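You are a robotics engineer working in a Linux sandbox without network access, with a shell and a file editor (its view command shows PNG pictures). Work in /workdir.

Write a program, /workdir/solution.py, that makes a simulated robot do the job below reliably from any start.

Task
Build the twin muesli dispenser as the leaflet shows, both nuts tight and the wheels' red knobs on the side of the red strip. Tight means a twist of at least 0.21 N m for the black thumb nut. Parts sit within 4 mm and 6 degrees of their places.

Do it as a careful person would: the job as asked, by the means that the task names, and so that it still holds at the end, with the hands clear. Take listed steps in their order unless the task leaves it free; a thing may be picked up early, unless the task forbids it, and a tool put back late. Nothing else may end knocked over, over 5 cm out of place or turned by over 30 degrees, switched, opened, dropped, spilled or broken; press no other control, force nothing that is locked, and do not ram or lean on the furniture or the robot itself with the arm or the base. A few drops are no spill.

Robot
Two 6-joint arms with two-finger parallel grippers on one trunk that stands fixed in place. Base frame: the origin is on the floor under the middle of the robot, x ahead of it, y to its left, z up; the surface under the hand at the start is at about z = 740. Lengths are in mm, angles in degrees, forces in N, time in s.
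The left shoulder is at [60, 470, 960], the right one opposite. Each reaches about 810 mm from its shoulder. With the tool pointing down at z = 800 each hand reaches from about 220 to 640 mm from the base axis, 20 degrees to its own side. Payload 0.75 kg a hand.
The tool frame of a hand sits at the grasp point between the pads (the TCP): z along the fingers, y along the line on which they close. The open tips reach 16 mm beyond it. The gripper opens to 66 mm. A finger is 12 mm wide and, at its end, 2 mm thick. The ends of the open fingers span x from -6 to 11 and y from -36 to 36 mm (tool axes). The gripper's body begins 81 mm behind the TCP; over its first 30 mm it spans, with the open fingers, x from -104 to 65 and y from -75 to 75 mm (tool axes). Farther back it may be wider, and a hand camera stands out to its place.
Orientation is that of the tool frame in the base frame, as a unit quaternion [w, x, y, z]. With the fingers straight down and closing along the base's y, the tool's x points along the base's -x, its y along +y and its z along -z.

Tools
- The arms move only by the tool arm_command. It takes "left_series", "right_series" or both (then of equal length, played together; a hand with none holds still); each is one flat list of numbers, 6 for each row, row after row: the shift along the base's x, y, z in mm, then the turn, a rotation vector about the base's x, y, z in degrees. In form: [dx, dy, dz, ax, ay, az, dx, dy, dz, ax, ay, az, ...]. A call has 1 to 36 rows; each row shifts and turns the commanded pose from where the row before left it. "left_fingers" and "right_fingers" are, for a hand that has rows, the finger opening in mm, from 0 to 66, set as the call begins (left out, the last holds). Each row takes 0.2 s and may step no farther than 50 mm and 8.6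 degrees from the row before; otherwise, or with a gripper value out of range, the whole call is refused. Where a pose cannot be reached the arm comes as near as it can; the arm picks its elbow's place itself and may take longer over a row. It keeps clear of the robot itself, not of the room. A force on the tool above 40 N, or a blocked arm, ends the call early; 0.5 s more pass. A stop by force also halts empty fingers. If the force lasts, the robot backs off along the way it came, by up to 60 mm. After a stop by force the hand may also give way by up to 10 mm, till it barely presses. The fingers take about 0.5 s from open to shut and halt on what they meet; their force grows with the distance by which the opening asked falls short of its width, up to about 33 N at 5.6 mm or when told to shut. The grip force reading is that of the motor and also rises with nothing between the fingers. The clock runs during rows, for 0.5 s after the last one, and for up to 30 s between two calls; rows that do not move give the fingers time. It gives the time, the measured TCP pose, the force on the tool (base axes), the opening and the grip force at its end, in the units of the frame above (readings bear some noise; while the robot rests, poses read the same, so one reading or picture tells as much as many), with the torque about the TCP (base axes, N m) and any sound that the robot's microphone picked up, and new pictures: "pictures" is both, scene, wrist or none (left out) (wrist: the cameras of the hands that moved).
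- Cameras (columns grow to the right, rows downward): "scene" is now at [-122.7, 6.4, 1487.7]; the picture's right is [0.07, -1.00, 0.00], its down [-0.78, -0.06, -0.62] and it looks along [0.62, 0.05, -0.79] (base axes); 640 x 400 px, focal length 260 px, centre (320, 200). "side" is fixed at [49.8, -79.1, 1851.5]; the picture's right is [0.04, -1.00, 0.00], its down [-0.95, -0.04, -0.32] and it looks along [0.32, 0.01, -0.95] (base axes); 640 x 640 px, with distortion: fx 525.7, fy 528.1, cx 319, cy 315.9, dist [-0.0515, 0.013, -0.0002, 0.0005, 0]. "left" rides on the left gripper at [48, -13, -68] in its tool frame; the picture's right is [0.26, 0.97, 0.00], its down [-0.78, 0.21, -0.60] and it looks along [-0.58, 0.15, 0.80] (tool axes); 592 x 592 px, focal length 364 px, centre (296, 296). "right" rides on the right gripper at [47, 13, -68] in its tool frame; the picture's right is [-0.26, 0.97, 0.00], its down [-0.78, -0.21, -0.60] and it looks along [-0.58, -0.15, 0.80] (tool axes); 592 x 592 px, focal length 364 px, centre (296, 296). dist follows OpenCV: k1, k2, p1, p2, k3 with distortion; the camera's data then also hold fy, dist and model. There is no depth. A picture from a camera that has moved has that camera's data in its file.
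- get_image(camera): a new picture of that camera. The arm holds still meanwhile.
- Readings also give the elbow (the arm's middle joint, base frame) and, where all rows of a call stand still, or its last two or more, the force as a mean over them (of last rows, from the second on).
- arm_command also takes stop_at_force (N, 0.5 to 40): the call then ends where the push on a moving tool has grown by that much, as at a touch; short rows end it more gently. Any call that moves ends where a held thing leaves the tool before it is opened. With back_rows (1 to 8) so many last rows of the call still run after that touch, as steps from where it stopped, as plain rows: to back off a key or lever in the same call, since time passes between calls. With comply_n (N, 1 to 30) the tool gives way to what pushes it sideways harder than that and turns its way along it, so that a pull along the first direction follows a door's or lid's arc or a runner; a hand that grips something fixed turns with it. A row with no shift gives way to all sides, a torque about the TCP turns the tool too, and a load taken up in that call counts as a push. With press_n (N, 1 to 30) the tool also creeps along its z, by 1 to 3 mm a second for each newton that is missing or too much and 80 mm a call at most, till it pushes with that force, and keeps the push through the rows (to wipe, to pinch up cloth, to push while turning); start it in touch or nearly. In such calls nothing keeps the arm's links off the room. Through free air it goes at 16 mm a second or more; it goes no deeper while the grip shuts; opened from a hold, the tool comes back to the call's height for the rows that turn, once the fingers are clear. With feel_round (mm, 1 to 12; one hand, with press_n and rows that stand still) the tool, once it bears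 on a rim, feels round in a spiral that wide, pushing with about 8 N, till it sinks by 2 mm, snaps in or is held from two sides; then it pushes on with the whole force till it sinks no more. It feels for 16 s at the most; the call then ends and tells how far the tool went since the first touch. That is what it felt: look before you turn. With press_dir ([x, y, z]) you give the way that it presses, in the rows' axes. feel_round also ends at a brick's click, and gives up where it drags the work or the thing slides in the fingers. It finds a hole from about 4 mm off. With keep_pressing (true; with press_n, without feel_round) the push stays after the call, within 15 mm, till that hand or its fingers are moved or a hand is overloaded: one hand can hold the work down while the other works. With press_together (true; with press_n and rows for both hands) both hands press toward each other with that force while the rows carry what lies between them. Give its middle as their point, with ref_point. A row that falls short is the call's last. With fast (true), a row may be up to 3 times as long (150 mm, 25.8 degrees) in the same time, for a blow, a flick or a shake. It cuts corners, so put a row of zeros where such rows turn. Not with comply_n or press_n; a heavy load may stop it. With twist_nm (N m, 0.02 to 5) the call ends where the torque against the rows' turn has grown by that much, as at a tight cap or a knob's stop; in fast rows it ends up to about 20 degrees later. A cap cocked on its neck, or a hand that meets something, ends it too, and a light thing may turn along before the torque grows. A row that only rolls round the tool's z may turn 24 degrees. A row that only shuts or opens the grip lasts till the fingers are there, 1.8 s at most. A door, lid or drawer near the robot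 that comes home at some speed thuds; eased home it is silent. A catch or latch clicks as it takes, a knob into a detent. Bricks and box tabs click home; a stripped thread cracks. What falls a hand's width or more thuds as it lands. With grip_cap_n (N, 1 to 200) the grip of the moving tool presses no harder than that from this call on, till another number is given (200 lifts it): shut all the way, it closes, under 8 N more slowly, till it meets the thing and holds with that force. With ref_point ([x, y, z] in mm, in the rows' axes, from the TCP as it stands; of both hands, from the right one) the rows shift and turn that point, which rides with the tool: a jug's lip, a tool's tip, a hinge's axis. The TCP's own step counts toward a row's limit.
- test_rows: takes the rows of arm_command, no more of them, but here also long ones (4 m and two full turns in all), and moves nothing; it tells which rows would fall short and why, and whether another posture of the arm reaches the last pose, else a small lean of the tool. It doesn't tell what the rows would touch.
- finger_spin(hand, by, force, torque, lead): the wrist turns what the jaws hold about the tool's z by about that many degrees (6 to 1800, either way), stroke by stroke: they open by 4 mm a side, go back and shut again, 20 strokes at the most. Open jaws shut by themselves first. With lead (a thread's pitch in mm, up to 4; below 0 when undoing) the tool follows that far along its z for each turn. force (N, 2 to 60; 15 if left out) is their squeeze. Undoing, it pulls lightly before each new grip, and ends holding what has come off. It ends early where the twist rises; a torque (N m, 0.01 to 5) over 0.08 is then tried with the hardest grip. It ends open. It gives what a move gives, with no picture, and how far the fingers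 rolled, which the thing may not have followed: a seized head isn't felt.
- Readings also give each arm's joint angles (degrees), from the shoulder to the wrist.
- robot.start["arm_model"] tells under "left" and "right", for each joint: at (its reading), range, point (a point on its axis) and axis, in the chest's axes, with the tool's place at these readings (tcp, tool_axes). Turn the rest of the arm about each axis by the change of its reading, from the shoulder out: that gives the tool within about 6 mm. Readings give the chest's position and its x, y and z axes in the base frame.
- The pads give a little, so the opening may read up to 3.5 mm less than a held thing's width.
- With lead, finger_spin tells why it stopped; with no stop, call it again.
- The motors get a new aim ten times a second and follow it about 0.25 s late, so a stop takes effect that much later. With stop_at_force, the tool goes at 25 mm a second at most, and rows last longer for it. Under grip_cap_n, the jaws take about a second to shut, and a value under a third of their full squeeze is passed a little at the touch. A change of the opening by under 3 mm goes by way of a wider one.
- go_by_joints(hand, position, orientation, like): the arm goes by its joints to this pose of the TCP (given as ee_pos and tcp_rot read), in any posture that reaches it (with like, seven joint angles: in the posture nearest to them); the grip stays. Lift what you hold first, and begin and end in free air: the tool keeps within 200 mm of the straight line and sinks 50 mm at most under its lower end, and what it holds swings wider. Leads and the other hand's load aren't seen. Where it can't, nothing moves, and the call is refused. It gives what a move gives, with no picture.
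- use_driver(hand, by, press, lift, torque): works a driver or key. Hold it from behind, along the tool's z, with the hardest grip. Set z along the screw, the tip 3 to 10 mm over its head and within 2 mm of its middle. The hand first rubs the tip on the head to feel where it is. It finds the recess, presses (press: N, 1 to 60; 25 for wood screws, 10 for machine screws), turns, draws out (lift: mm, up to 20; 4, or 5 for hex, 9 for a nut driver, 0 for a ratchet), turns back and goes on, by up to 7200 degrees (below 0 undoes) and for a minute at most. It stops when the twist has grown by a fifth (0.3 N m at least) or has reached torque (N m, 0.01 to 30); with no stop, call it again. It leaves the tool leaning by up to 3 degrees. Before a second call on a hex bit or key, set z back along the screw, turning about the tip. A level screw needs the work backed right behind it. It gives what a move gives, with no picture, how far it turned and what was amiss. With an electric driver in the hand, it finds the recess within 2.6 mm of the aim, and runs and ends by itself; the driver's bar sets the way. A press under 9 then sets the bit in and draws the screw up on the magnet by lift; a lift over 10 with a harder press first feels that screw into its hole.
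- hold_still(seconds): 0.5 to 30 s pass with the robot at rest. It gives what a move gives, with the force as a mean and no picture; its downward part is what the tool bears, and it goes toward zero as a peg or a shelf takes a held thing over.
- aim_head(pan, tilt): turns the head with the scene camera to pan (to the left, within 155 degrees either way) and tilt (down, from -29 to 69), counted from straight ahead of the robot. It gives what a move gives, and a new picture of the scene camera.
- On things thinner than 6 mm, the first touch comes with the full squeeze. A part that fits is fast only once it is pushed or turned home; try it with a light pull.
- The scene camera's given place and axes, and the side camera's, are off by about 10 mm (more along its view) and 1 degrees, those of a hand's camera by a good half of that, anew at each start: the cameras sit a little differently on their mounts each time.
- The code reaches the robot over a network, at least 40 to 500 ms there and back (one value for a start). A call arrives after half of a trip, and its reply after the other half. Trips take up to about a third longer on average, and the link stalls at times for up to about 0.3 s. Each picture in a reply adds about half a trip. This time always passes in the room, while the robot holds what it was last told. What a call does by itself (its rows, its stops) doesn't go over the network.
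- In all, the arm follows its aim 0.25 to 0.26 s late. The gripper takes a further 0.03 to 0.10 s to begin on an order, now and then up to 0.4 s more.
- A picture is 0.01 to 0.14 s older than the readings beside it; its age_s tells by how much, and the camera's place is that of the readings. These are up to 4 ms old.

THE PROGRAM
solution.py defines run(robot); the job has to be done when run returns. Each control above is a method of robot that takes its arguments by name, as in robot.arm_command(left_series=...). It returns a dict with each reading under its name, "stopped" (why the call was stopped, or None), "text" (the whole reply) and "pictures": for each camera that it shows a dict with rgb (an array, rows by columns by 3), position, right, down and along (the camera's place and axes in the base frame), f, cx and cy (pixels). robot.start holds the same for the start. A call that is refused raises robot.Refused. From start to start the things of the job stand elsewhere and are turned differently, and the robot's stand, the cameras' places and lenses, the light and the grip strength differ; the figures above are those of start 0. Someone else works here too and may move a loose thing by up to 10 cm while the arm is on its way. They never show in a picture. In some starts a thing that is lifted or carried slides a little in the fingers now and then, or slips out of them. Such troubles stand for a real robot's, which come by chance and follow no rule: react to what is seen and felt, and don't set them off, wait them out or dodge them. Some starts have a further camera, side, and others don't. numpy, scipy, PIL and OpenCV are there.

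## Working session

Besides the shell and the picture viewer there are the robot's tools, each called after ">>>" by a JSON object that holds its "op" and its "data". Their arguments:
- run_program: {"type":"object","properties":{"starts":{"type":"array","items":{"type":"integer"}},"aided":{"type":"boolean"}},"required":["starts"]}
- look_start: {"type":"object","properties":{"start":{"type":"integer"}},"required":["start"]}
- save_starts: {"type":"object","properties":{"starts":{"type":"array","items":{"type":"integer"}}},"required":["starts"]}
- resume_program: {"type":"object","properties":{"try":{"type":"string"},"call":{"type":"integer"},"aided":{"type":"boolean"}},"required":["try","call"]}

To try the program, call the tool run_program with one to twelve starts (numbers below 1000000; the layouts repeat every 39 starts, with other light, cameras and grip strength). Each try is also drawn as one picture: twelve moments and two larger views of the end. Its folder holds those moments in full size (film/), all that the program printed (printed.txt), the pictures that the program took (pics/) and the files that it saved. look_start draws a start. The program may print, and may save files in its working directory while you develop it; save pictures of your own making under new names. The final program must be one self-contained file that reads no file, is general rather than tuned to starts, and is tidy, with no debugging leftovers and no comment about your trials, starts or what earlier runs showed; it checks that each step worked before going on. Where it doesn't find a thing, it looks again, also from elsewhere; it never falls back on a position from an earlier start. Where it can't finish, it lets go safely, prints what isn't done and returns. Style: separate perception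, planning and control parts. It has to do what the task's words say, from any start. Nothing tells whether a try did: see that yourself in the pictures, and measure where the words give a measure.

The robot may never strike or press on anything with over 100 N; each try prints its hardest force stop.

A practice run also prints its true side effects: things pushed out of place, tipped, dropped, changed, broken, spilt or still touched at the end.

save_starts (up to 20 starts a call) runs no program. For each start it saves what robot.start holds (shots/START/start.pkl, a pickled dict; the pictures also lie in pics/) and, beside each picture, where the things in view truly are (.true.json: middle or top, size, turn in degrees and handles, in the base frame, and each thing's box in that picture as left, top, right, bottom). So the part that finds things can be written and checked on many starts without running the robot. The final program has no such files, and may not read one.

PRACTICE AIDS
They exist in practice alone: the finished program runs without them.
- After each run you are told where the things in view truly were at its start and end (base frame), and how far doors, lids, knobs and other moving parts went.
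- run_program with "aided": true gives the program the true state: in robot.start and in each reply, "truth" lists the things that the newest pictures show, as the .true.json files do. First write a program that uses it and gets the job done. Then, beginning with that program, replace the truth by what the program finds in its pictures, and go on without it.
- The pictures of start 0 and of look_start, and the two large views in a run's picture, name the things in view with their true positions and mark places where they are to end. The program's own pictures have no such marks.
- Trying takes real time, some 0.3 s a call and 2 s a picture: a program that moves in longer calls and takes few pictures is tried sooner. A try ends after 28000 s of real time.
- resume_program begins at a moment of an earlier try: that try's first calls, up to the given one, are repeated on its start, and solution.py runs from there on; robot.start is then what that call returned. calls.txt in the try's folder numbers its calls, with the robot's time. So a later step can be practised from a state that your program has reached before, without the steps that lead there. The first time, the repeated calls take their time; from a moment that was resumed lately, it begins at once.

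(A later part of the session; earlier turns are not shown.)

```bash
cd /workdir; cat src/70_job.py src/45_world.py src/27_kinds.py
```

```text
# ---------------------------------------------------------------------------
# The job
# ---------------------------------------------------------------------------

PATIENCE = 8
SWEEP = [np.array([x, y, TABLE]) for x, y in ((480, 400), (330, 380), (300, 130), (560, 130), (560, -130),
                                             (300, -130), (330, -380), (480, -400), (620, -430), (620, 430))]


class Job:
    def __init__(self, robot):
        self.robot = robot
        self.world = World(robot.start)
        self.agenda, self.planner = Agenda(self.world), Planner(self.world)
        self.arms = {hand: Arm(robot, self.world, hand) for hand in self.world.hands}
        self.setbacks, self.settled = collections.Counter(), set()

    def run(self):
        while max(self.setbacks.values(), default=0) < PATIENCE:
            try:
                self.clear_hands()
                self.find_parts()
                self.assemble()
                break
            except Setback as setback:
                print(f"Setback: {setback}.")
                self.setbacks[len(self.agenda.undone())] += 1
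        self.finish()

    def assemble(self):
        self.prepare()
        for place in self.agenda.undone():
            if not place.filled():
                self.install(place)
            if not place.done():
                self.fasten(place)

    def finish(self):
        try:
            self.clear_hands()
        except Setback as setback:
            print(f"Setback: {setback}.")
        undone = self.agenda.undone()
        print("Not done: " + ", ".join(map(str, undone)) + "." if undone else "The dispenser is built.")

    # Moving about

    def travel(self, arm, joints, opening=None, picture=False):
        hand = arm.hand
        route = self.planner.route(hand, joints, hand.opening if opening is None else max(opening, hand.opening))
        if route is None:
            raise Setback(f"there is no free way for the {hand.name} arm")
        arm.synchronise()
        arm.follow(route, 30 if arm.grip else 40, opening, picture)

    def withdraw(self, arm):
        """Gets a hand clear of things: with a load upwards, else backwards."""
        for _ in range(6):
            if self.planner.gap(arm.hand) >= (3 if arm.grip else 11):
                break
            arm.line((lifted if arm.grip else backed)(arm.hand.placement(), 25), 8, picture=False)

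    def park(self, arm):
        joints = arm.linkage.joints(pose(arm.linkage.shoulder * (0, 1.06, 0) + (330, 0, 1080), DOWN))
        if np.abs(joints - arm.hand.joints).max() > 4:
            self.travel(arm, joints, 66)

    def engage(self, hand):
        """The arm of this hand, with the other one out of its way."""
        for other, arm in self.arms.items():
            if other is not hand:
                self.park(arm)
        return self.arms[hand]

    def clear_hands(self):
        """Leaves both hands empty and parked."""
        for hand, arm in self.arms.items():
            load = self.world.load(hand)
            if load and arm.holds():
                self.withdraw(arm)
                stop = self.planner.aside(hand, arm.grip)
                if stop is None:
                    raise Setback(f"there is no place to put the {load.kind.name} down")
                self.deliver(arm, *stop)
            elif load:
                load.lose()
            if arm.grip:
                arm.let_go()
            self.withdraw(arm)
        for arm in self.arms.values():
            self.park(arm)

    # Finding the parts

    def glimpse(self):
        try:
            reply = self.robot.aim_head(pan=0, tilt=48)
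        except self.robot.Refused as refusal:
            raise Setback(f"the head does not turn ({refusal})") from None
        self.world.read(reply)
        self.world.glimpse(reply["pictures"]["scene"])

    def inspect(self, spot, tried, hands=None, focus=()):
        """Looks at a spot with a hand's camera, from a direction not yet tried. Gives the things seen."""
        options = [(*self.planner.viewpoint(hand, spot, tried), hand) for hand in hands or self.world.hands]
        _, joints, direction, hand = min(options, key=lambda option: option[0])
        tried.append(UP if joints is None else direction)
        if joints is None:
            return set()
        arm = self.engage(hand)
        self.travel(arm, joints, 66, picture=True)
        return arm.look(*focus)

    def find_parts(self):
        """Looks with the head, then with the hands: at the base, at each unsure thing, and all over the mat."""
        world, tried = self.world, collections.defaultdict(list)
        if world.unsure():
            self.glimpse()
        if not world.base.located:
            raise Setback("the base is not in sight")
        world.jostle(2)
        for hand in world.hands:
            towards = unit((hand.linkage.shoulder - world.base.centre()) * (1, 1, 0))
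            self.inspect(world.base.placement()[:3, 3] + 60 * towards, [], [hand])
        sweep = list(SWEEP)
        while missing := [thing for thing in world.unsure() if thing.kind is not LEAFLET]:
            leads = [thing for thing in missing if (thing.located or thing.lost) and len(tried[thing]) < 3]
            if leads:
                thing = min(leads, key=lambda thing: thing.centre()[1])
                self.inspect(np.r_[thing.centre()[:2], TABLE + 20], tried[thing])
            elif sweep:
                self.inspect(sweep.pop(), [])
            else:
                break
        world.extent += [thing.centre() for thing in world.things if thing.located]

    # Fitting the parts

    def prepare(self):
        """Moves parts that would later be hard to fit, or that are in the way, to better places on the table."""
        while move := self.planner.preparation(self.agenda, self.settled):
            self.bring(*move)
            self.settled.add(move[0])

    def install(self, place):
        thing, goal = self.agenda.part_for(place), self.agenda.goal(place)
        if thing is None:
            raise Setback(f"no loose {place.step.kind.name} is in sight")
        target = self.planner.site(thing, goal)
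        if not transfer(self.planner.site(thing), target):
            stop = self.planner.relay(thing, target)
            if stop:
                self.bring(thing, stop)
        self.agenda.fill(place, thing)
        self.bring(thing, goal)

    def bring(self, thing, goal):
        arm, plan = self.approach(thing, goal)
        pick(arm, thing, plan.grip)
        self.withdraw(arm)
        self.deliver(arm, goal, plan.turn)

    def approach(self, thing, goal):
        """Goes to hover over a part, and plans anew if it is not where it was thought to be."""
        for _ in range(4):
            plan = transfer(self.planner.site(thing), self.planner.site(thing, goal))
            if plan is None:
                self.settled.clear()
                raise Setback(f"there is no way to take the {thing.kind.name} to its place")
            thing.relabel(thing.kind.twins[plan.twin])
            arm, tool = self.engage(plan.hand), thing.placement() @ plan.grip.tool
            self.travel(arm, arm.hand.joints_for(backed(tool, HOVER)), plan.grip.opening, picture=True)
            if thing not in arm.look(thing):
                thing.lose()
                raise Setback(f"the {thing.kind.name} is not where it was")
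            change = step_between(tool, thing.placement() @ plan.grip.tool)
            if np.linalg.norm(change[:3]) < 8 and np.linalg.norm(change[3:]) < 6:
                return arm, plan
        raise Setback(f"the {thing.kind.name} does not stay in its place")

    def deliver(self, arm, goal, turn):
        """Carries the load to its goal, leaves it there and checks that it sits."""
        thing = self.world.load(arm.hand)
        for _ in range(2):
            slip = step_between(pose(PAD), thing.local @ arm.grip.tool @ pose(PAD))
            if np.abs(slip).max() > 5:
                arm.grip = replace(arm.grip, tool=inverse(thing.local))
                cost, turn = self.planner.best_turn(arm.hand, arm.grip, goal)
                if cost == np.inf:
                    raise Setback(f"the {thing.kind.name} has slid too far in the fingers")
            insertion = Insertion(arm, goal, turn)
            tool = insertion.aim(goal.entry() + ABOVE)
            if np.abs(step_between(arm.hand.placement(), tool)).max() > 10:
                self.travel(arm, arm.hand.joints_for(tool), picture=True)
                insertion.look()
        if not insertion.run() and thing not in self.inspect(thing.centre(), [], focus=[thing]):
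            thing.lose()
            raise Setback(f"the {thing.kind.name} is not where it was put")
        self.confirm(thing, goal)

    def confirm(self, thing, goal):
        """Checks that a part sits at its goal; from then on, that helps to tell where it is."""
        wanted = min((goal.placement() @ turn for turn in goal.turns),
                     key=lambda wanted: np.abs(wanted - thing.placement())[:3, :3].sum())
        if thing.parent:
            wanted = inverse(thing.parent.placement()) @ wanted
        error = step_between(wanted, thing.local)
        spreads = np.array(goal.step.spreads() if goal.step else (30, 30, 0.2, 0.2, 0.2, 30))
        if np.any(np.abs(error) > spreads + (1.8, 1.8, 1.8, 3, 3, 3)):
            thing.attach(None)
            raise Setback(f"the {thing.kind.name} does not sit right")
        thing.settle(wanted, spreads)

    def fasten(self, place):
        nut = place.part
        nut.reset(pose((place.offset, 0, nut.local[2, 3])), (0.2, 0.2, 1.0, 0.1, 0.1, 0), self.world.base)
        stroke = self.planner.stroke(nut)
        if stroke is None:
            raise Setback("there is no way to turn the nut")
        arm, hover = self.engage(stroke.hand), backed(nut.placement() @ stroke.grip.tool, HOVER / 2)
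        self.travel(arm, arm.hand.joints_for(hover), stroke.grip.opening, picture=True)
        if nut not in arm.look(nut):
            nut.lose()
            raise Setback("the nut is not on its rod")
        Tightening(arm, nut, stroke).run()
        place.tight = True


def run(robot):
    Job(robot).run()
# ---------------------------------------------------------------------------
# Perception: what is known of the things, and how pictures change it
# ---------------------------------------------------------------------------

PAD = np.array([4.0, 0.0, 11.0])


def resting_spreads(find, shift, yaw):
    """The doubt about a thing that rests on the table."""
    return np.array([shift, shift, 0.15, 0.1, 0.1, yaw if find.kind.yaw_period(find.placement) else 0])


class Thing(Node):
    """It is located while it has a believed place, and sure once a hand's camera has seen it there.

    A lost thing may have fallen over; its pose then tells where it was last known to be.
    """

    def __init__(self, belief, kind):
        super().__init__(belief, np.eye(4), np.zeros(6))
        self.kind, self.shape = kind, kind.shape
        self.located = self.sure = self.lost = False
        self.support = 0.0

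    def centre(self):
        return carry(self.placement(), self.shape.middle)

    def held(self):
        return isinstance(self.parent, Hand)

    def landmark(self):
        return self.sure and not self.held() and (self.parent is None or self.parent.sure)

    def lose(self):
        self.attach(None)
        self.located, self.sure, self.lost = False, False, True


class World:
    def __init__(self, start):
        self.belief = Belief()
        self.hands = [Hand(self.belief, name, start) for name in ("left", "right")]
        self.neck = Node(self.belief, np.eye(4), np.zeros(6))
        self.head = Node(self.belief, np.eye(4), (9, 9, 13, 0.9, 0.9, 0.9), self.neck)
        self.things = [Thing(self.belief, kind) for kind in KINDS for _ in range(kind.count)]
        self.base = self.all(BASE)[0]
        self.extent = []
        for hand in self.hands:
            self.find_fingers(hand, start["pictures"][hand.name])

    def all(self, kind):
        return [thing for thing in self.things if thing.kind is kind]

    def load(self, hand):
        return next((thing for thing in self.things if thing.parent is hand), None)

    def unsure(self):
        return [thing for thing in self.things if not thing.sure]

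    def read(self, reply):
        for hand in self.hands:
            hand.read(reply)

    def jostle(self, amount):
        """Allows for the base having slid by about so many mm."""
        self.base.loosen(amount * np.array([1, 1, 0, 0, 0, 0.4]))

    def find_fingers(self, hand, picture):
        """Finds where the camera sits on the hand, from the fingers' outlines."""
        expected = hand.seen_from(hand.camera)[0]
        sighting = sight(View(picture), jaws_shape(hand.opening), expected, hand.doubt(hand.camera))
        if sighting is not None and sighting.support > 0.75:
            self.belief.correct(hand, hand.camera, sighting)

    def view(self, picture, camera):
        """The picture without the robot's own arms."""
        view, frame = View(picture), inverse(camera.placement())
        for hand in self.hands:
            if camera is hand.camera:
                view.hide(hand.jaws(), frame @ hand.placement(), 4)
            else:
                for shape, placement in hand.bodies(hand.joints):
                    view.hide(shape, frame @ placement, 6)
        return view

    def around(self, thing, camera):
        frame = inverse(camera.placement())
        return [(other.shape, frame @ other.placement()) for other in self.things
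                if other.located and other is not thing]

    def survey(self, view, camera, accept):
        survey = Survey(view, camera.placement())
        for thing in self.things:
            if thing.landmark() or thing.held():
                survey.explain(thing.shape, thing.placement())
        unsure = self.unsure()
        survey.search([thing.kind for thing in unsure], [thing.kind for thing in unsure if thing.lost], accept)

    def nearest(self, things, find):
        """The thing that a find most likely is."""
        def distance(thing):
            return np.linalg.norm((thing.placement() - find.placement)[:3, 3]) if thing.located else 120
        return min((thing for thing in things if thing.kind is find.kind), key=distance)

    def glimpse(self, picture):
        """Locates the unsure things roughly in a picture of the head's camera."""
        self.neck.local = stated_pose(picture)
        unsure = self.unsure()

        def accept(find):
            thing = self.nearest(unsure, find)
            unsure.remove(thing)
            thing.reset(find.placement, resting_spreads(find, 50, 3))
            seen = thing.seen_from(self.head)[0]
            across = np.eye(3) - np.outer(unit(seen[:3, 3]), unit(seen[:3, 3]))
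            information = block_diag(across / 9, np.zeros((3, 3)))
            self.belief.correct(thing, self.head, Sighting(seen, information, np.zeros(6)))
            thing.located, thing.sure = True, find.kind.count == 1 and not thing.lost
            return True

        self.survey(self.view(picture, self.head), self.head, accept)

    def look(self, hand, picture, focus=()):
        """Measures the load, the things in focus and a few landmarks in a hand's picture. Gives those seen."""
        hand.forget()
        camera, view, seen = hand.camera, self.view(picture, hand.camera), set()
        load = self.load(hand)
        if load and self.measure_load(view, camera, load):
            seen.add(load)
        edges = {thing: len(Outline(view, thing.shape, thing.seen_from(camera)[0], gap=5.0))
                 for thing in self.things if thing.landmark() and thing.kind is not LEAFLET}
        for thing in sorted(edges, key=lambda thing: -edges[thing]):
            assembly = [other for other in seen if self.base in (other, other.parent)]
            wanted = thing in focus or thing.parent is None or len(assembly) < 3
            if wanted and edges[thing] >= 12 and self.measure_landmark(view, camera, thing, bool(assembly)):
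                seen.add(thing)
        if self.unsure():
            self.survey(view, camera, lambda find: self.confirm(view, camera, find, seen))
        return seen

    def sight(self, view, camera, thing):
        behind = MAT if thing.parent is None else UNKNOWN
        sighting = sight(view, thing.shape, thing.seen_from(camera)[0], thing.doubt(camera),
                         self.around(thing, camera), behind)
        return sighting and replace(sighting, support=sighting.support / thing.kind.clarity)

    def sight_wider(self, view, camera, thing, sighting, margin, mover, *doubt):
        """Looks again with more doubt about a node that may have moved, and keeps it if that fits better."""
        covariance = self.belief.covariance.copy()
        mover.loosen(*doubt)
        wider = self.sight(view, camera, thing)
        if wider and wider.support > max(0.55, sighting.support + margin if sighting else 0):
            return wider
        self.belief.covariance = covariance
        return sighting

    def measure_load(self, view, camera, load):
        """Measures a held thing, which may have slid in the fingers."""
        load.loosen((0.1, 0.05, 0.1, 0.1, 0.2, 0.1), pose(PAD))
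        sighting = self.sight(view, camera, load)
        if not sighting or sighting.support < max(0.6, 0.9 * load.support) or sighting.surprise > 16:
            sighting = self.sight_wider(view, camera, load, sighting, 0.02, load, (3, 0.7, 3, 2, 7, 2), pose(PAD))
        if not sighting or sighting.support < 0.45:
            return False
        self.belief.correct(load, camera, sighting)
        load.support = sighting.support
        return True

    def measure_landmark(self, view, camera, thing, base_known):
        """Measures a thing at rest. One on the table is no longer sure if it should show well and does not."""
        sighting, mover = self.sight(view, camera, thing), thing.parent or thing
        if not sighting:
            return False
        poor = sighting.support < 0.6 or sighting.surprise > 20
        if poor and sighting.edges > 45 and not (mover is self.base and base_known):
            yaw = 1.5 if mover.kind.yaw_period(mover.local) else 0
            sighting = self.sight_wider(view, camera, thing, sighting, 0.1, mover, (4, 4, 0, 0, 0, yaw))
        if sighting.support > 0.5 and sighting.surprise < 30:
            self.belief.correct(thing, camera, sighting)
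            return True
        if thing.parent is None and sighting.support < 0.35 and sighting.edges > (200 if thing is self.base else 30):
            thing.sure = False
        return False

    def confirm(self, view, camera, find, seen):
        """Takes a find for an unsure thing if its edges are in the picture, too. A lost thing may lean."""
        kind, thing, frame = find.kind, self.nearest(self.unsure(), find), inverse(camera.placement())
        others = [(other.shape, frame @ other.placement()) for other in self.things if other.landmark()]

        def best_sighting(spreads, yaws, tries):
            spreads = both(frame[:3, :3]) * spreads
            sightings = [sight(view, kind.shape, frame @ find.placement @ spun(2, yaw), spreads @ spreads.T,
                               others, MAT, tries) for yaw in yaws]
            sightings = [sighting for sighting in sightings if sighting and sighting.edges >= 30]
            best = max(sightings, key=lambda sighting: sighting.support, default=None)
            return best, best.support / kind.clarity if best else 0.0

        period = kind.yaw_period(find.placement)
        yaws = np.arange(0, period, 15) if kind in (CHAMBER, HOPPER) and period < 360 else [0]
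        best, support = best_sighting(np.maximum(resting_spreads(find, 4, 5), (0, 0, 1.0, 0.5, 0.5, 0)), yaws, 2)
        leans = False
        if thing.lost and support < 0.8:
            leaning, more = best_sighting(np.array([6, 6, 8, 8, 8, 8]), yaws[::2], 6)
            if more > max(support + 0.1, 0.7):
                best, support, leans = leaning, more, True
        if support < 0.6 or find.quality < (1.2 if support > 0.75 and thing.lost else 1.8):
            return False
        if view.shows(view.project(carry(best.placement, kind.shape.skin))).mean() < (0.3 if kind.count == 1 else 0.7):
            return False
        measured = camera.placement() @ best.placement
        yaw = turn_vector(measured[:3, :3] @ find.placement[:3, :3].T)[2]
        upright = pose((*measured[:2, 3], find.placement[2, 3]), about(2, yaw) @ find.placement[:3, :3])
        find.placement = measured if leans else upright
        thing.reset(find.placement, (20, 20, 20, 10, 10, 10) if leans else resting_spreads(find, 20, 10))
        self.belief.correct(thing, camera, best)
        thing.located, thing.sure, thing.lost = True, True, False
        seen.add(thing)
        return True


# ---------------------------------------------------------------------------
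# The kinds of things
# ---------------------------------------------------------------------------

class Kind:
    """A kind of thing. It looks the same when turned by the period about its axis; a round one has period 0.

    The tumbles are the turns that take it from its usual rest on the table to its other ones.
    """

    def __init__(self, name, shape, material, count, period, axis=2, tumbles=(), flip=None, clarity=1.0):
        self.name, self.shape, self.material, self.count = name, shape, material, count
        self.period, self.axis, self.clarity = period, axis, clarity
        self.rests = [pose((0, 0, -(shape.hull @ rotation[2]).min()), rotation)
                      for rotation in (np.eye(3), *(about(*tumble) for tumble in tumbles))]
        self.twins = [spun(axis, angle) for angle in np.arange(0, 360, period or 10)]
        if flip is not None:
            self.twins += [flip @ twin for twin in self.twins]

    def yaw_period(self, rest):
        """The same period for turns on the table."""
        return self.period if abs(rest[2, self.axis]) > 0.99 else 360


LEAFLET = Kind("leaflet", leaflet_shape(), WHITE, 1, 360)
BASE = Kind("base", base_shape(), STEEL, 1, 360)
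CUP = Kind("cup", cup_shape(), WHITE, 2, 0, tumbles=[(0, 83), (0, 180)])
PILLAR = Kind("pillar", pillar_shape(), BLACK, 2, 0, tumbles=[(0, 90)], flip=pose((0, 0, 80), about(0, 180)))
YOKE = Kind("yoke", yoke_shape(), WOOD, 1, 180)
NUT = Kind("nut", nut_shape(), BLACK, 2, 0, tumbles=[(0, 90), (0, 180)])
CHAMBER = Kind("chamber", chamber_shape(), WHITE, 2, 180, tumbles=[(0, 90), (1, 90), (0, 180)])
WHEEL = Kind("wheel", wheel_shape(), WHITE, 2, 60, axis=1, tumbles=[(0, 90)])
HOPPER = Kind("hopper", hopper_shape(), CLEAR, 2, 90, tumbles=[(0, 90), (0, 180)], clarity=0.8)
LID = Kind("lid", lid_shape(), RED, 2, 0, tumbles=[(0, 148), (0, 180)])
KINDS = [LEAFLET, BASE, YOKE, CUP, PILLAR, NUT, CHAMBER, WHEEL, HOPPER, LID]
```

```bash
cd /workdir; cat src/25_parts.py src/35_linkage.py src/40_belief.py
```

```text
def base_shape():
    shape = Shape(4.0)
    plate = pair(154.6), pair(54.7)
    shape.block(*plate, (3.0, 13.8), STEEL)
    shape.block(pair(140), pair(40), (0, 3.0), BLACK)
    shape.rectangle(*plate, 3.0)
    shape.rectangle(*plate, 13.8)
    shape.block(pair(100), (-55.9, -41.9), (3.0, 14.7), RED)
    shape.rectangle(pair(100), (-55.9, -41.9), 14.7)
    shape.path([(-100, -55.9, 14), (-100, -55.9, 3), (100, -55.9, 3), (100, -55.9, 14)])
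    for side in pair(1):
        rod, ring = pose((135 * side, 0, 0)), pose((50 * side, 0, 0))
        shape.drum((3.9, 3.9), (13.8, 120.8), STEEL, frame=rod)
        shape.circle(3.0, 122.0, rod)
        shape.drum((28.9, 28.9), (13.8, 18.9), BLACK, bore=(25, 25), frame=ring, outline=False)
        for radius, z in itertools.product((25.0, 28.9), (13.8, 18.9)):
            shape.circle(radius, z, ring)
    return shape.finish()


def yoke_shape():
    shape = Shape(3.5)
    for ys in (-28.8, -18.7), (18.7, 28.8):
        shape.block(pair(152.8), ys, (0, 10), WOOD)
    for xs in (-152.8, -68.7), pair(31.3), (68.7, 152.8):
        shape.block(xs, pair(28.8), (0, 10), WOOD)
    for z in 0, 10:
        shape.rectangle(pair(152.8), pair(28.8), z)
        for side in pair(1):
            shape.rectangle((31.3 * side, 68.7 * side), pair(18.7), z)
            shape.circle(4.7, z, pose((135 * side, 0, 0)))
    return shape.finish()


def cup_shape():
    shape = Shape()
    shape.drum((22.8, 28.0), (0, 42), WHITE, bore=(20.2, 25.4))
    shape.drum((21.8, 21.8), (0, 2.5), WHITE, outline=False)
    for radius, z in (22.8, 0), (28.0, 42), (25.4, 42):
        shape.circle(radius, z)
    return shape.finish()


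def pillar_shape():
    shape = Shape()
    shape.drum((11.8, 11.8), (0, 80), BLACK)
    for radius, z in itertools.product((11.8, 4.3), (0, 80)):
        shape.circle(radius, z)
    return shape.finish()


def nut_shape():
    shape = Shape(2.0)
    shape.drum((14.7, 14.7), (5.6, 17), BLACK)
    shape.drum((9.0, 9.0), (0, 5.6), BLACK, outline=False)
    for radius, z in (14.7, 5.6), (14.7, 17), (3.9, 17):
        shape.circle(radius, z)
    return shape.finish()


def chamber_shape():
    shape = Shape()
    outer, inner, spigot, hole = 27.9, 24.6, 17.4, 14.7
    slot = [(8.0, 74), (4.8, 68.5), (4.8, 35.9)]
    for side in pair(1):
        wall = inner * side, outer * side
        shape.block(wall, pair(outer), (12.3, 74), WHITE)
        shape.block(pair(outer), wall, (12.3, 35.9), WHITE)
        for half, zs in (outer, (12.3, 14.9)), (spigot, (0, 12.3)):
            shape.block((hole * side, half * side), pair(half), zs, WHITE)
            shape.block(pair(half), (hole * side, half * side), zs, WHITE)
        for cheek in pair(1):
            shape.solid([(cheek * x, y, z) for y in wall for x, z in slot + [(outer, 35.9), (outer, 74)]], WHITE)
        for half in inner, outer:
            shape.path([(half * side, -half, 74), (half * side, half, 74)])
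            rim = [(half, 74)] + slot
            shape.path([(x, half * side, z) for x, z in [(-x, z) for x, z in rim] + rim[::-1]])
    shape.uprights(pair(outer), pair(outer), (12.3, 74))
    for half, z in (outer, 12.3), (hole, 14.9), (spigot, 0):
        shape.rectangle(pair(half), pair(half), z)
    return shape.finish()


def wheel_shape():
    """The axle runs along y through the origin, which lies amid the paddles; the knob is on the -y side."""
    shape = Shape()
    axle = spun(0, -90)
    shape.drum((14.5, 14.5), (-53.7, -35.9), RED, frame=axle)
    shape.drum((3.9, 3.9), (-35.9, 33.7), STEEL, frame=axle)
    shape.drum((7.0, 7.0), pair(22.4), WHITE, frame=axle, outline=False)
    for radius, z in (14.5, -53.7), (14.5, -35.9), (3.9, 33.7):
        shape.circle(radius, z, axle)
    for angle in range(0, 360, 60):
        paddle = axle @ spun(2, angle)
        shape.block((0, 21), pair(1), pair(22.4), WHITE, paddle)
        shape.path([(7, 0, -22.4), (21, 0, -22.4), (21, 0, 22.4), (7, 0, 22.4)], frame=paddle)
    return shape.finish()


def hopper_shape():
    shape = Shape(3.0)
    for side, (half, zs) in itertools.product(pair(1), ((23.3, (0, 8.1)), (28.0, (8.1, 11.6)))):
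        shape.block((21 * side, half * side), pair(half), zs, BLACK)
        shape.block(pair(half), (21 * side, half * side), zs, BLACK)
    for half, z in (21.0, 0), (23.3, 0), (28.0, 8.1), (28.0, 11.6):
        shape.rectangle(pair(half), pair(half), z)
    shape.drum((27.1, 41.0), (11.6, 30.2), CLEAR, bore=(24.5, 38))
    shape.drum((41.0, 41.0), (30.2, 108), CLEAR, bore=(38, 38))
    for radius, z in (24.5, 11.6), (41.1, 101), (41.1, 108), (38.0, 108):
        shape.circle(radius, z)
    return shape.finish()


def lid_shape():
    shape = Shape(3.0)
    shape.drum((34.5, 34.5), (0, 8.1), BLACK, outline=False)
    shape.drum((41.6, 41.6), (8.1, 12.4), RED, outline=False)
    shape.drum((10.4, 10.4), (12.4, 32), RED)
    for radius, z in (34.5, 0), (41.6, 8.1), (41.6, 12.4), (10.4, 12.4), (10.4, 32):
        shape.circle(radius, z)
    return shape.finish()


def leaflet_shape():
    """The card leans back along x from its foot."""
    shape = Shape(8.0)
    card = spun(1, 30)
    shape.block((0, 3), pair(212), (0, 303), WHITE, card)
    shape.path([(0, -212, 0), (0, 212, 0), (0, 212, 303), (0, -212, 303)], closed=True, frame=card)
    return shape.finish()


@functools.cache
def jaws_shape(opening):
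    """The two fingers, with the edges that the hand's camera sees."""
    shape = Shape(1.5)
    back, front, outside = (-0.9, -0.1, 15.6), (8.8, 0.1, 16.0), (8.8, 1.6, 16.0)
    tip = [back, front, outside, (-0.9, 1.4, 15.6), (-23.2, 6.15, -45), (-23.2, 26, -45),
           (-20, 24.6, -36), (19.3, 24.6, -36), (19.3, 3.5, -36)]
    root = [(x, y, z) for z, xs, ys in ((-32, (-19, 19), (4.5, 23)), (-43, (-25, 31), (5.5, 27)),
                                       (-55, (-26, 32), (7, 28)), (-81, (-22, 22), (7, 29)))
            for x in xs for y in ys]
    for side in pair(1):
        finger = pose((0, side * opening / 2, 0), np.diag([1, side, 1]))
        shape.solid(carry(finger, tip), BLACK)
        shape.solid(carry(finger, root), BLACK)
        shape.path([(-23.2, 6.15, -45), back, front], frame=finger)
        shape.path([outside, (15.0, 15.3, -15)], frame=finger)
    return shape.finish()


def gripper_shape(side):
    shape = Shape()
    shape.block(pair(25), pair(75), (-112, -80), BLACK)
    shape.solid([(x, y, z) for x, z in ((38, -76), (58, -60), (66, -72), (60, -96), (20, -96))
                 for y in (13 * side - 14, 13 * side + 14)], BLACK)
    shape.solid([(x, y, z) for x, z in ((-104, -112), (-80, -86), (-30, -110), (-30, -150), (-72, -150))
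                 for y in pair(26)], BLACK)
    shape.drum((40, 45), (-225, -112), BLACK, outline=False)
    return shape.finish()


def link_shape(radius, length):
    shape = Shape()
    shape.drum((radius, radius), (-radius, length + radius / 2), BLACK, outline=False)
    return shape.finish()


# ---------------------------------------------------------------------------
# Kinematics
# ---------------------------------------------------------------------------

class Linkage:
    """An arm's six joints: waist, shoulder, elbow, forearm roll, wrist pitch and wrist roll."""

    UPPER_ARM, FOREARM, TOOL = np.array([59.55, 0.0, 300.0]), 300.0, 199.75
    STRAIGHT_ELBOW = heading((UPPER_ARM[2], UPPER_ARM[0]))
    LOWEST = np.array([-100.0, -90.0, STRAIGHT_ELBOW + 12, -120.0, 10.0, -171.0])
    HIGHEST = np.array([100.0, 69.0, 165.0, 120.0, 122.0, 171.0])

    def __init__(self, side):
        """The side is 1 for the right arm and -1 for the left."""
        self.shoulder = np.array([60.0, -470.0 * side, 960.0])
        self.senses = np.array([side, 1, 1, side, 1, side])

    def links(self, joints):
        """The tool's pose, and a point and the direction of each joint's axis."""
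        point, rotation, points, axes = self.shoulder, np.eye(3), [], []
        offsets = {2: self.UPPER_ARM, 3: self.FOREARM * UP}
        for k, (axis, angle) in enumerate(zip((2, 1, 1, 2, 1, 2), joints)):
            if k in offsets:
                point = point + rotation @ offsets[k]
            rotation = rotation @ about(axis, angle)
            points.append(point)
            axes.append(rotation[:, axis])
        return pose(point + self.TOOL * rotation[:, 2], rotation), np.array(points), np.array(axes)

    def tool(self, joints):
        return self.links(joints)[0]

    def jacobian(self, joints):
        tool, points, axes = self.links(joints)
        return np.c_[np.radians(np.cross(axes, tool[:3, 3] - points)), axes].T

    def loads(self, joints):
        """Roughly, the torque of the links' weight about each joint, in N m."""
        tool, points, axes = self.links(joints)
        centres = np.array([points[1] + points[2], points[2] + points[3], 1.2 * points[3] + 0.8 * tool[:3, 3]]) / 2
        weights = np.array([7.8, 6.9, 7.8]) * (np.arange(6)[:, None] <= np.array([1, 2, 5]))
        moments = (weights[..., None] * (centres - points[:, None])).sum(1)
        return (np.cross(moments, -UP) * axes).sum(1) / 1000

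    def joints(self, tools):
        """The joint angles for one tool pose or many; out of reach, the elbow comes out straight."""
        wrist = tools[..., :3, 3] - self.TOOL * tools[..., :3, 2] - self.shoulder
        waist = np.arctan2(wrist[..., 1], wrist[..., 0])
        out, upper = np.hypot(wrist[..., 0], wrist[..., 1]), np.linalg.norm(self.UPPER_ARM)
        cosine = (out ** 2 + wrist[..., 2] ** 2 - upper ** 2 - self.FOREARM ** 2) / (2 * upper * self.FOREARM)
        bend = np.arccos(np.clip(cosine, -1, 1))
        rise = np.arctan2(out, wrist[..., 2])
        rise = rise - np.arctan2(self.FOREARM * np.sin(bend), upper + self.FOREARM * np.cos(bend))
        forearm = Rotation.from_euler("ZY", np.stack([waist, rise + bend], -1).reshape(-1, 2)).as_matrix()
        hand = np.swapaxes(forearm.reshape(tools[..., :3, :3].shape), -1, -2) @ tools[..., :3, :3]
        angles = np.stack([waist, rise, bend, np.arctan2(hand[..., 1, 2], hand[..., 0, 2]),
                           np.arccos(np.clip(hand[..., 2, 2], -1, 1)),
                           np.arctan2(hand[..., 2, 1], -hand[..., 2, 0])], -1)
        return np.degrees(angles) + self.STRAIGHT_ELBOW * np.array([0, -1, 1, 0, 0, 0])

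    def room(self, joints):
        """How many degrees the joints are from the nearest of their limits."""
        return np.minimum(joints - self.LOWEST, self.HIGHEST - joints).min(-1)


# ---------------------------------------------------------------------------
# Perception: one Kalman filter over the things' poses and the arms' errors
# ---------------------------------------------------------------------------

class Belief:
    """The joint uncertainty of all members. Each has a slot in it and can be nudged."""

    def __init__(self):
        self.covariance = np.zeros((0, 0))
        self.members = []

    def enrol(self, member, spreads):
        first = len(self.covariance)
        self.covariance = block_diag(self.covariance, np.diag(np.square(spreads)))
        self.members.append(member)
        return slice(first, len(self.covariance))

    def blank(self):
        return np.zeros((6, len(self.covariance)))

    def correct(self, node, camera, sighting):
        """Takes in what a camera's picture tells of a node."""
        applied = np.zeros(len(self.covariance))
        for _ in range(3):
            expected, slopes = node.seen_from(camera)
            shared = self.covariance @ slopes.T
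            gain = shared @ np.linalg.inv(np.eye(6) + sighting.information @ slopes @ shared)
            surprise = step_between(expected, sighting.placement) + slopes @ applied
            change = gain @ (sighting.information @ surprise + sighting.pull)
            for member in self.members:
                member.nudge((change - applied)[member.slot])
            applied = change
        self.covariance -= gain @ sighting.information @ shared.T
        self.covariance = (self.covariance + self.covariance.T) / 2


class Frame:
    """A member of the belief that has a placement, and slopes that tell how it moves with each number."""

    def seen_from(self, other):
        """The pose in another frame, and its slopes."""
        if other is None:
            return self.placement(), self.slopes()
        here, there = self.placement(), other.placement()
        slopes = self.slopes() - lever(here[:3, 3] - there[:3, 3]) @ other.slopes()
        return inverse(there) @ here, both(there[:3, :3].T) @ slopes

    def doubt(self, other):
        """The covariance of the pose in another frame."""
        slopes = self.seen_from(other)[1]
        return slopes @ self.belief.covariance @ slopes.T


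class Node(Frame):
    """A frame with an uncertain pose in its parent's frame, or in the robot's if it has no parent."""

    def __init__(self, belief, local, spreads, parent=None):
        self.belief, self.local, self.parent = belief, local, parent
        self.slot = belief.enrol(self, spreads)

    def nudge(self, step):
        self.local = nudged(self.local, step)

    def placement(self):
        return self.local if self.parent is None else self.parent.placement() @ self.local

    def slopes(self):
        if self.parent is None:
            slopes, above = self.belief.blank(), np.eye(4)
        else:
            above = self.parent.placement()
            slopes = lever(above[:3, :3] @ self.local[:3, 3]) @ self.parent.slopes()
        slopes[:, self.slot] = both(above[:3, :3])
        return slopes

    def attach(self, parent):
        """From now on rides with this parent, from where it is."""
        change = np.eye(len(self.belief.covariance))
        self.local, change[self.slot] = self.seen_from(parent)
        self.parent = parent
        self.belief.covariance = change @ self.belief.covariance @ change.T

    def relabel(self, twin):
        """Takes another frame of the same body for its own."""
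        change = np.eye(len(self.belief.covariance))
        change[self.slot, self.slot] = lever(self.local[:3, :3] @ twin[:3, 3])
        self.local = self.local @ twin
        self.belief.covariance = change @ self.belief.covariance @ change.T

    def reset(self, local, spreads, parent=None):
        self.local, self.parent = local, parent
        self.belief.covariance[self.slot] = self.belief.covariance[:, self.slot] = 0
        self.loosen(spreads)

    def loosen(self, spreads, frame=None):
        """Adds doubt along and about the axes of a frame that is given in the parent's."""
        mixing = np.eye(6) if frame is None else lever(self.local[:3, 3] - frame[:3, 3]) @ both(frame[:3, :3])
        self.belief.covariance[self.slot, self.slot] += mixing @ np.diag(np.square(spreads)) @ mixing.T

    def settle(self, local, spreads):
        """Takes in that the node must lie near this pose in its parent's frame."""
        self.belief.correct(self, self.parent, Sighting(local, np.diag(np.square(spreads) ** -1.0), np.zeros(6)))


class Hand(Frame):
    """Where a tool truly is: its joints' readings, with their offsets, the arm's sag and stand, and a rest."""

    OFFSETS, SAG, STAND, REST = slice(0, 6), slice(6, 12), slice(12, 15), slice(15, 21)
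    SPREADS = np.array([1.0, 1.2, 1.5, 3.0, 3.0, 3.0, 0, 0.05, 0.08, 0.3, 0.5, 0, 2.0, 2.0, 2.0] +
                       [0.5] * 3 + [0.13] * 3)
    UPPER_ARM, FOREARM = link_shape(42, 306), link_shape(36, 300)

    def __init__(self, belief, name, start):
        side = 1 if name == "right" else -1
        self.belief, self.name, self.linkage = belief, name, Linkage(side)
        self.errors = np.zeros(len(self.SPREADS))
        self.slot = belief.enrol(self, self.SPREADS)
        self.gripper = gripper_shape(side)
        self.mounts = []
        self.read(start)
        self.last_joints = self.joints
        self.camera = Node(belief, self.mounts[0], np.zeros(6), self)
        self.camera.loosen((3.5, 3.5, 8.0, 0.4, 0.4, 0.4), self.camera.local)

    def read(self, reply):
        """Takes the joints from the tool's reading, or from the camera's finer one if there is a picture."""
        rotation = Rotation.from_quat(np.roll(reply[f"{self.name}_tcp_rot"], -1)).as_matrix()
        tool = pose(reply[f"{self.name}_ee_pos"], rotation)
        picture = (reply.get("pictures") or {}).get(self.name)
        if picture is not None:
            self.mounts.append(inverse(tool) @ stated_pose(picture))
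            steps = [step_between(self.mounts[0], mount) for mount in self.mounts]
            tool = stated_pose(picture) @ inverse(nudged(self.mounts[0], np.mean(steps, 0)))
        self.joints, self.opening = self.linkage.joints(tool), reply[f"{self.name}_opening"]

    def jaws(self, opening=None):
        return jaws_shape(round(self.opening if opening is None else opening))

    def bodies(self, joints, opening=None):
        """The shapes and poses of the jaws, the gripper, the forearm and the upper arm."""
        tool, points = self.tool(joints), self.linkage.links(joints + self.bias(joints))[1]
        return [(self.jaws(opening), tool), (self.gripper, tool),
                (self.FOREARM, pointing(points[2], points[3])), (self.UPPER_ARM, pointing(points[1], points[2]))]

    def nudge(self, step):
        self.errors += step

    def bias(self, joints):
        return self.errors[self.OFFSETS] + self.errors[self.SAG] * self.linkage.loads(joints)

    def tool(self, joints):
        tool = self.linkage.tool(joints + self.bias(joints))
        return nudged(shifted(tool, self.errors[self.STAND]), self.errors[self.REST])

    def placement(self):
        return self.tool(self.joints)

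    def slopes(self):
        jacobian = self.linkage.jacobian(self.joints + self.bias(self.joints))
        slopes = self.belief.blank()
        slopes[:, self.slot] = np.c_[jacobian, jacobian * self.linkage.loads(self.joints), np.eye(6, 3), np.eye(6)]
        return slopes

    def joints_for(self, tools):
        """The readings at which the tool truly has this pose, or roughly each of many poses."""
        bare = np.array(tools)
        bare[..., :3, 3] -= self.errors[self.STAND] + self.errors[self.REST][:3]
        bare[..., :3, :3] = turn(-self.errors[self.REST][3:]) @ bare[..., :3, :3]
        joints = self.linkage.joints(bare)
        if joints.ndim > 1:
            return joints - self.bias(self.joints)
        return joints - self.bias(joints - self.errors[self.OFFSETS])

    def forget(self):
        """The unexplained rest of the error fades as the posture changes."""
        kept = 0.98 * math.exp(-np.linalg.norm(self.joints - self.last_joints) / 40)
        rest = slice(self.slot.start + self.REST.start, self.slot.stop)
        covariance = self.belief.covariance
        covariance[rest] *= kept
        covariance[:, rest] *= kept
        covariance[rest, rest] += np.diag((1 - kept ** 2) * self.SPREADS[self.REST] ** 2)
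        self.errors[self.REST] *= kept
        self.last_joints = self.joints
```

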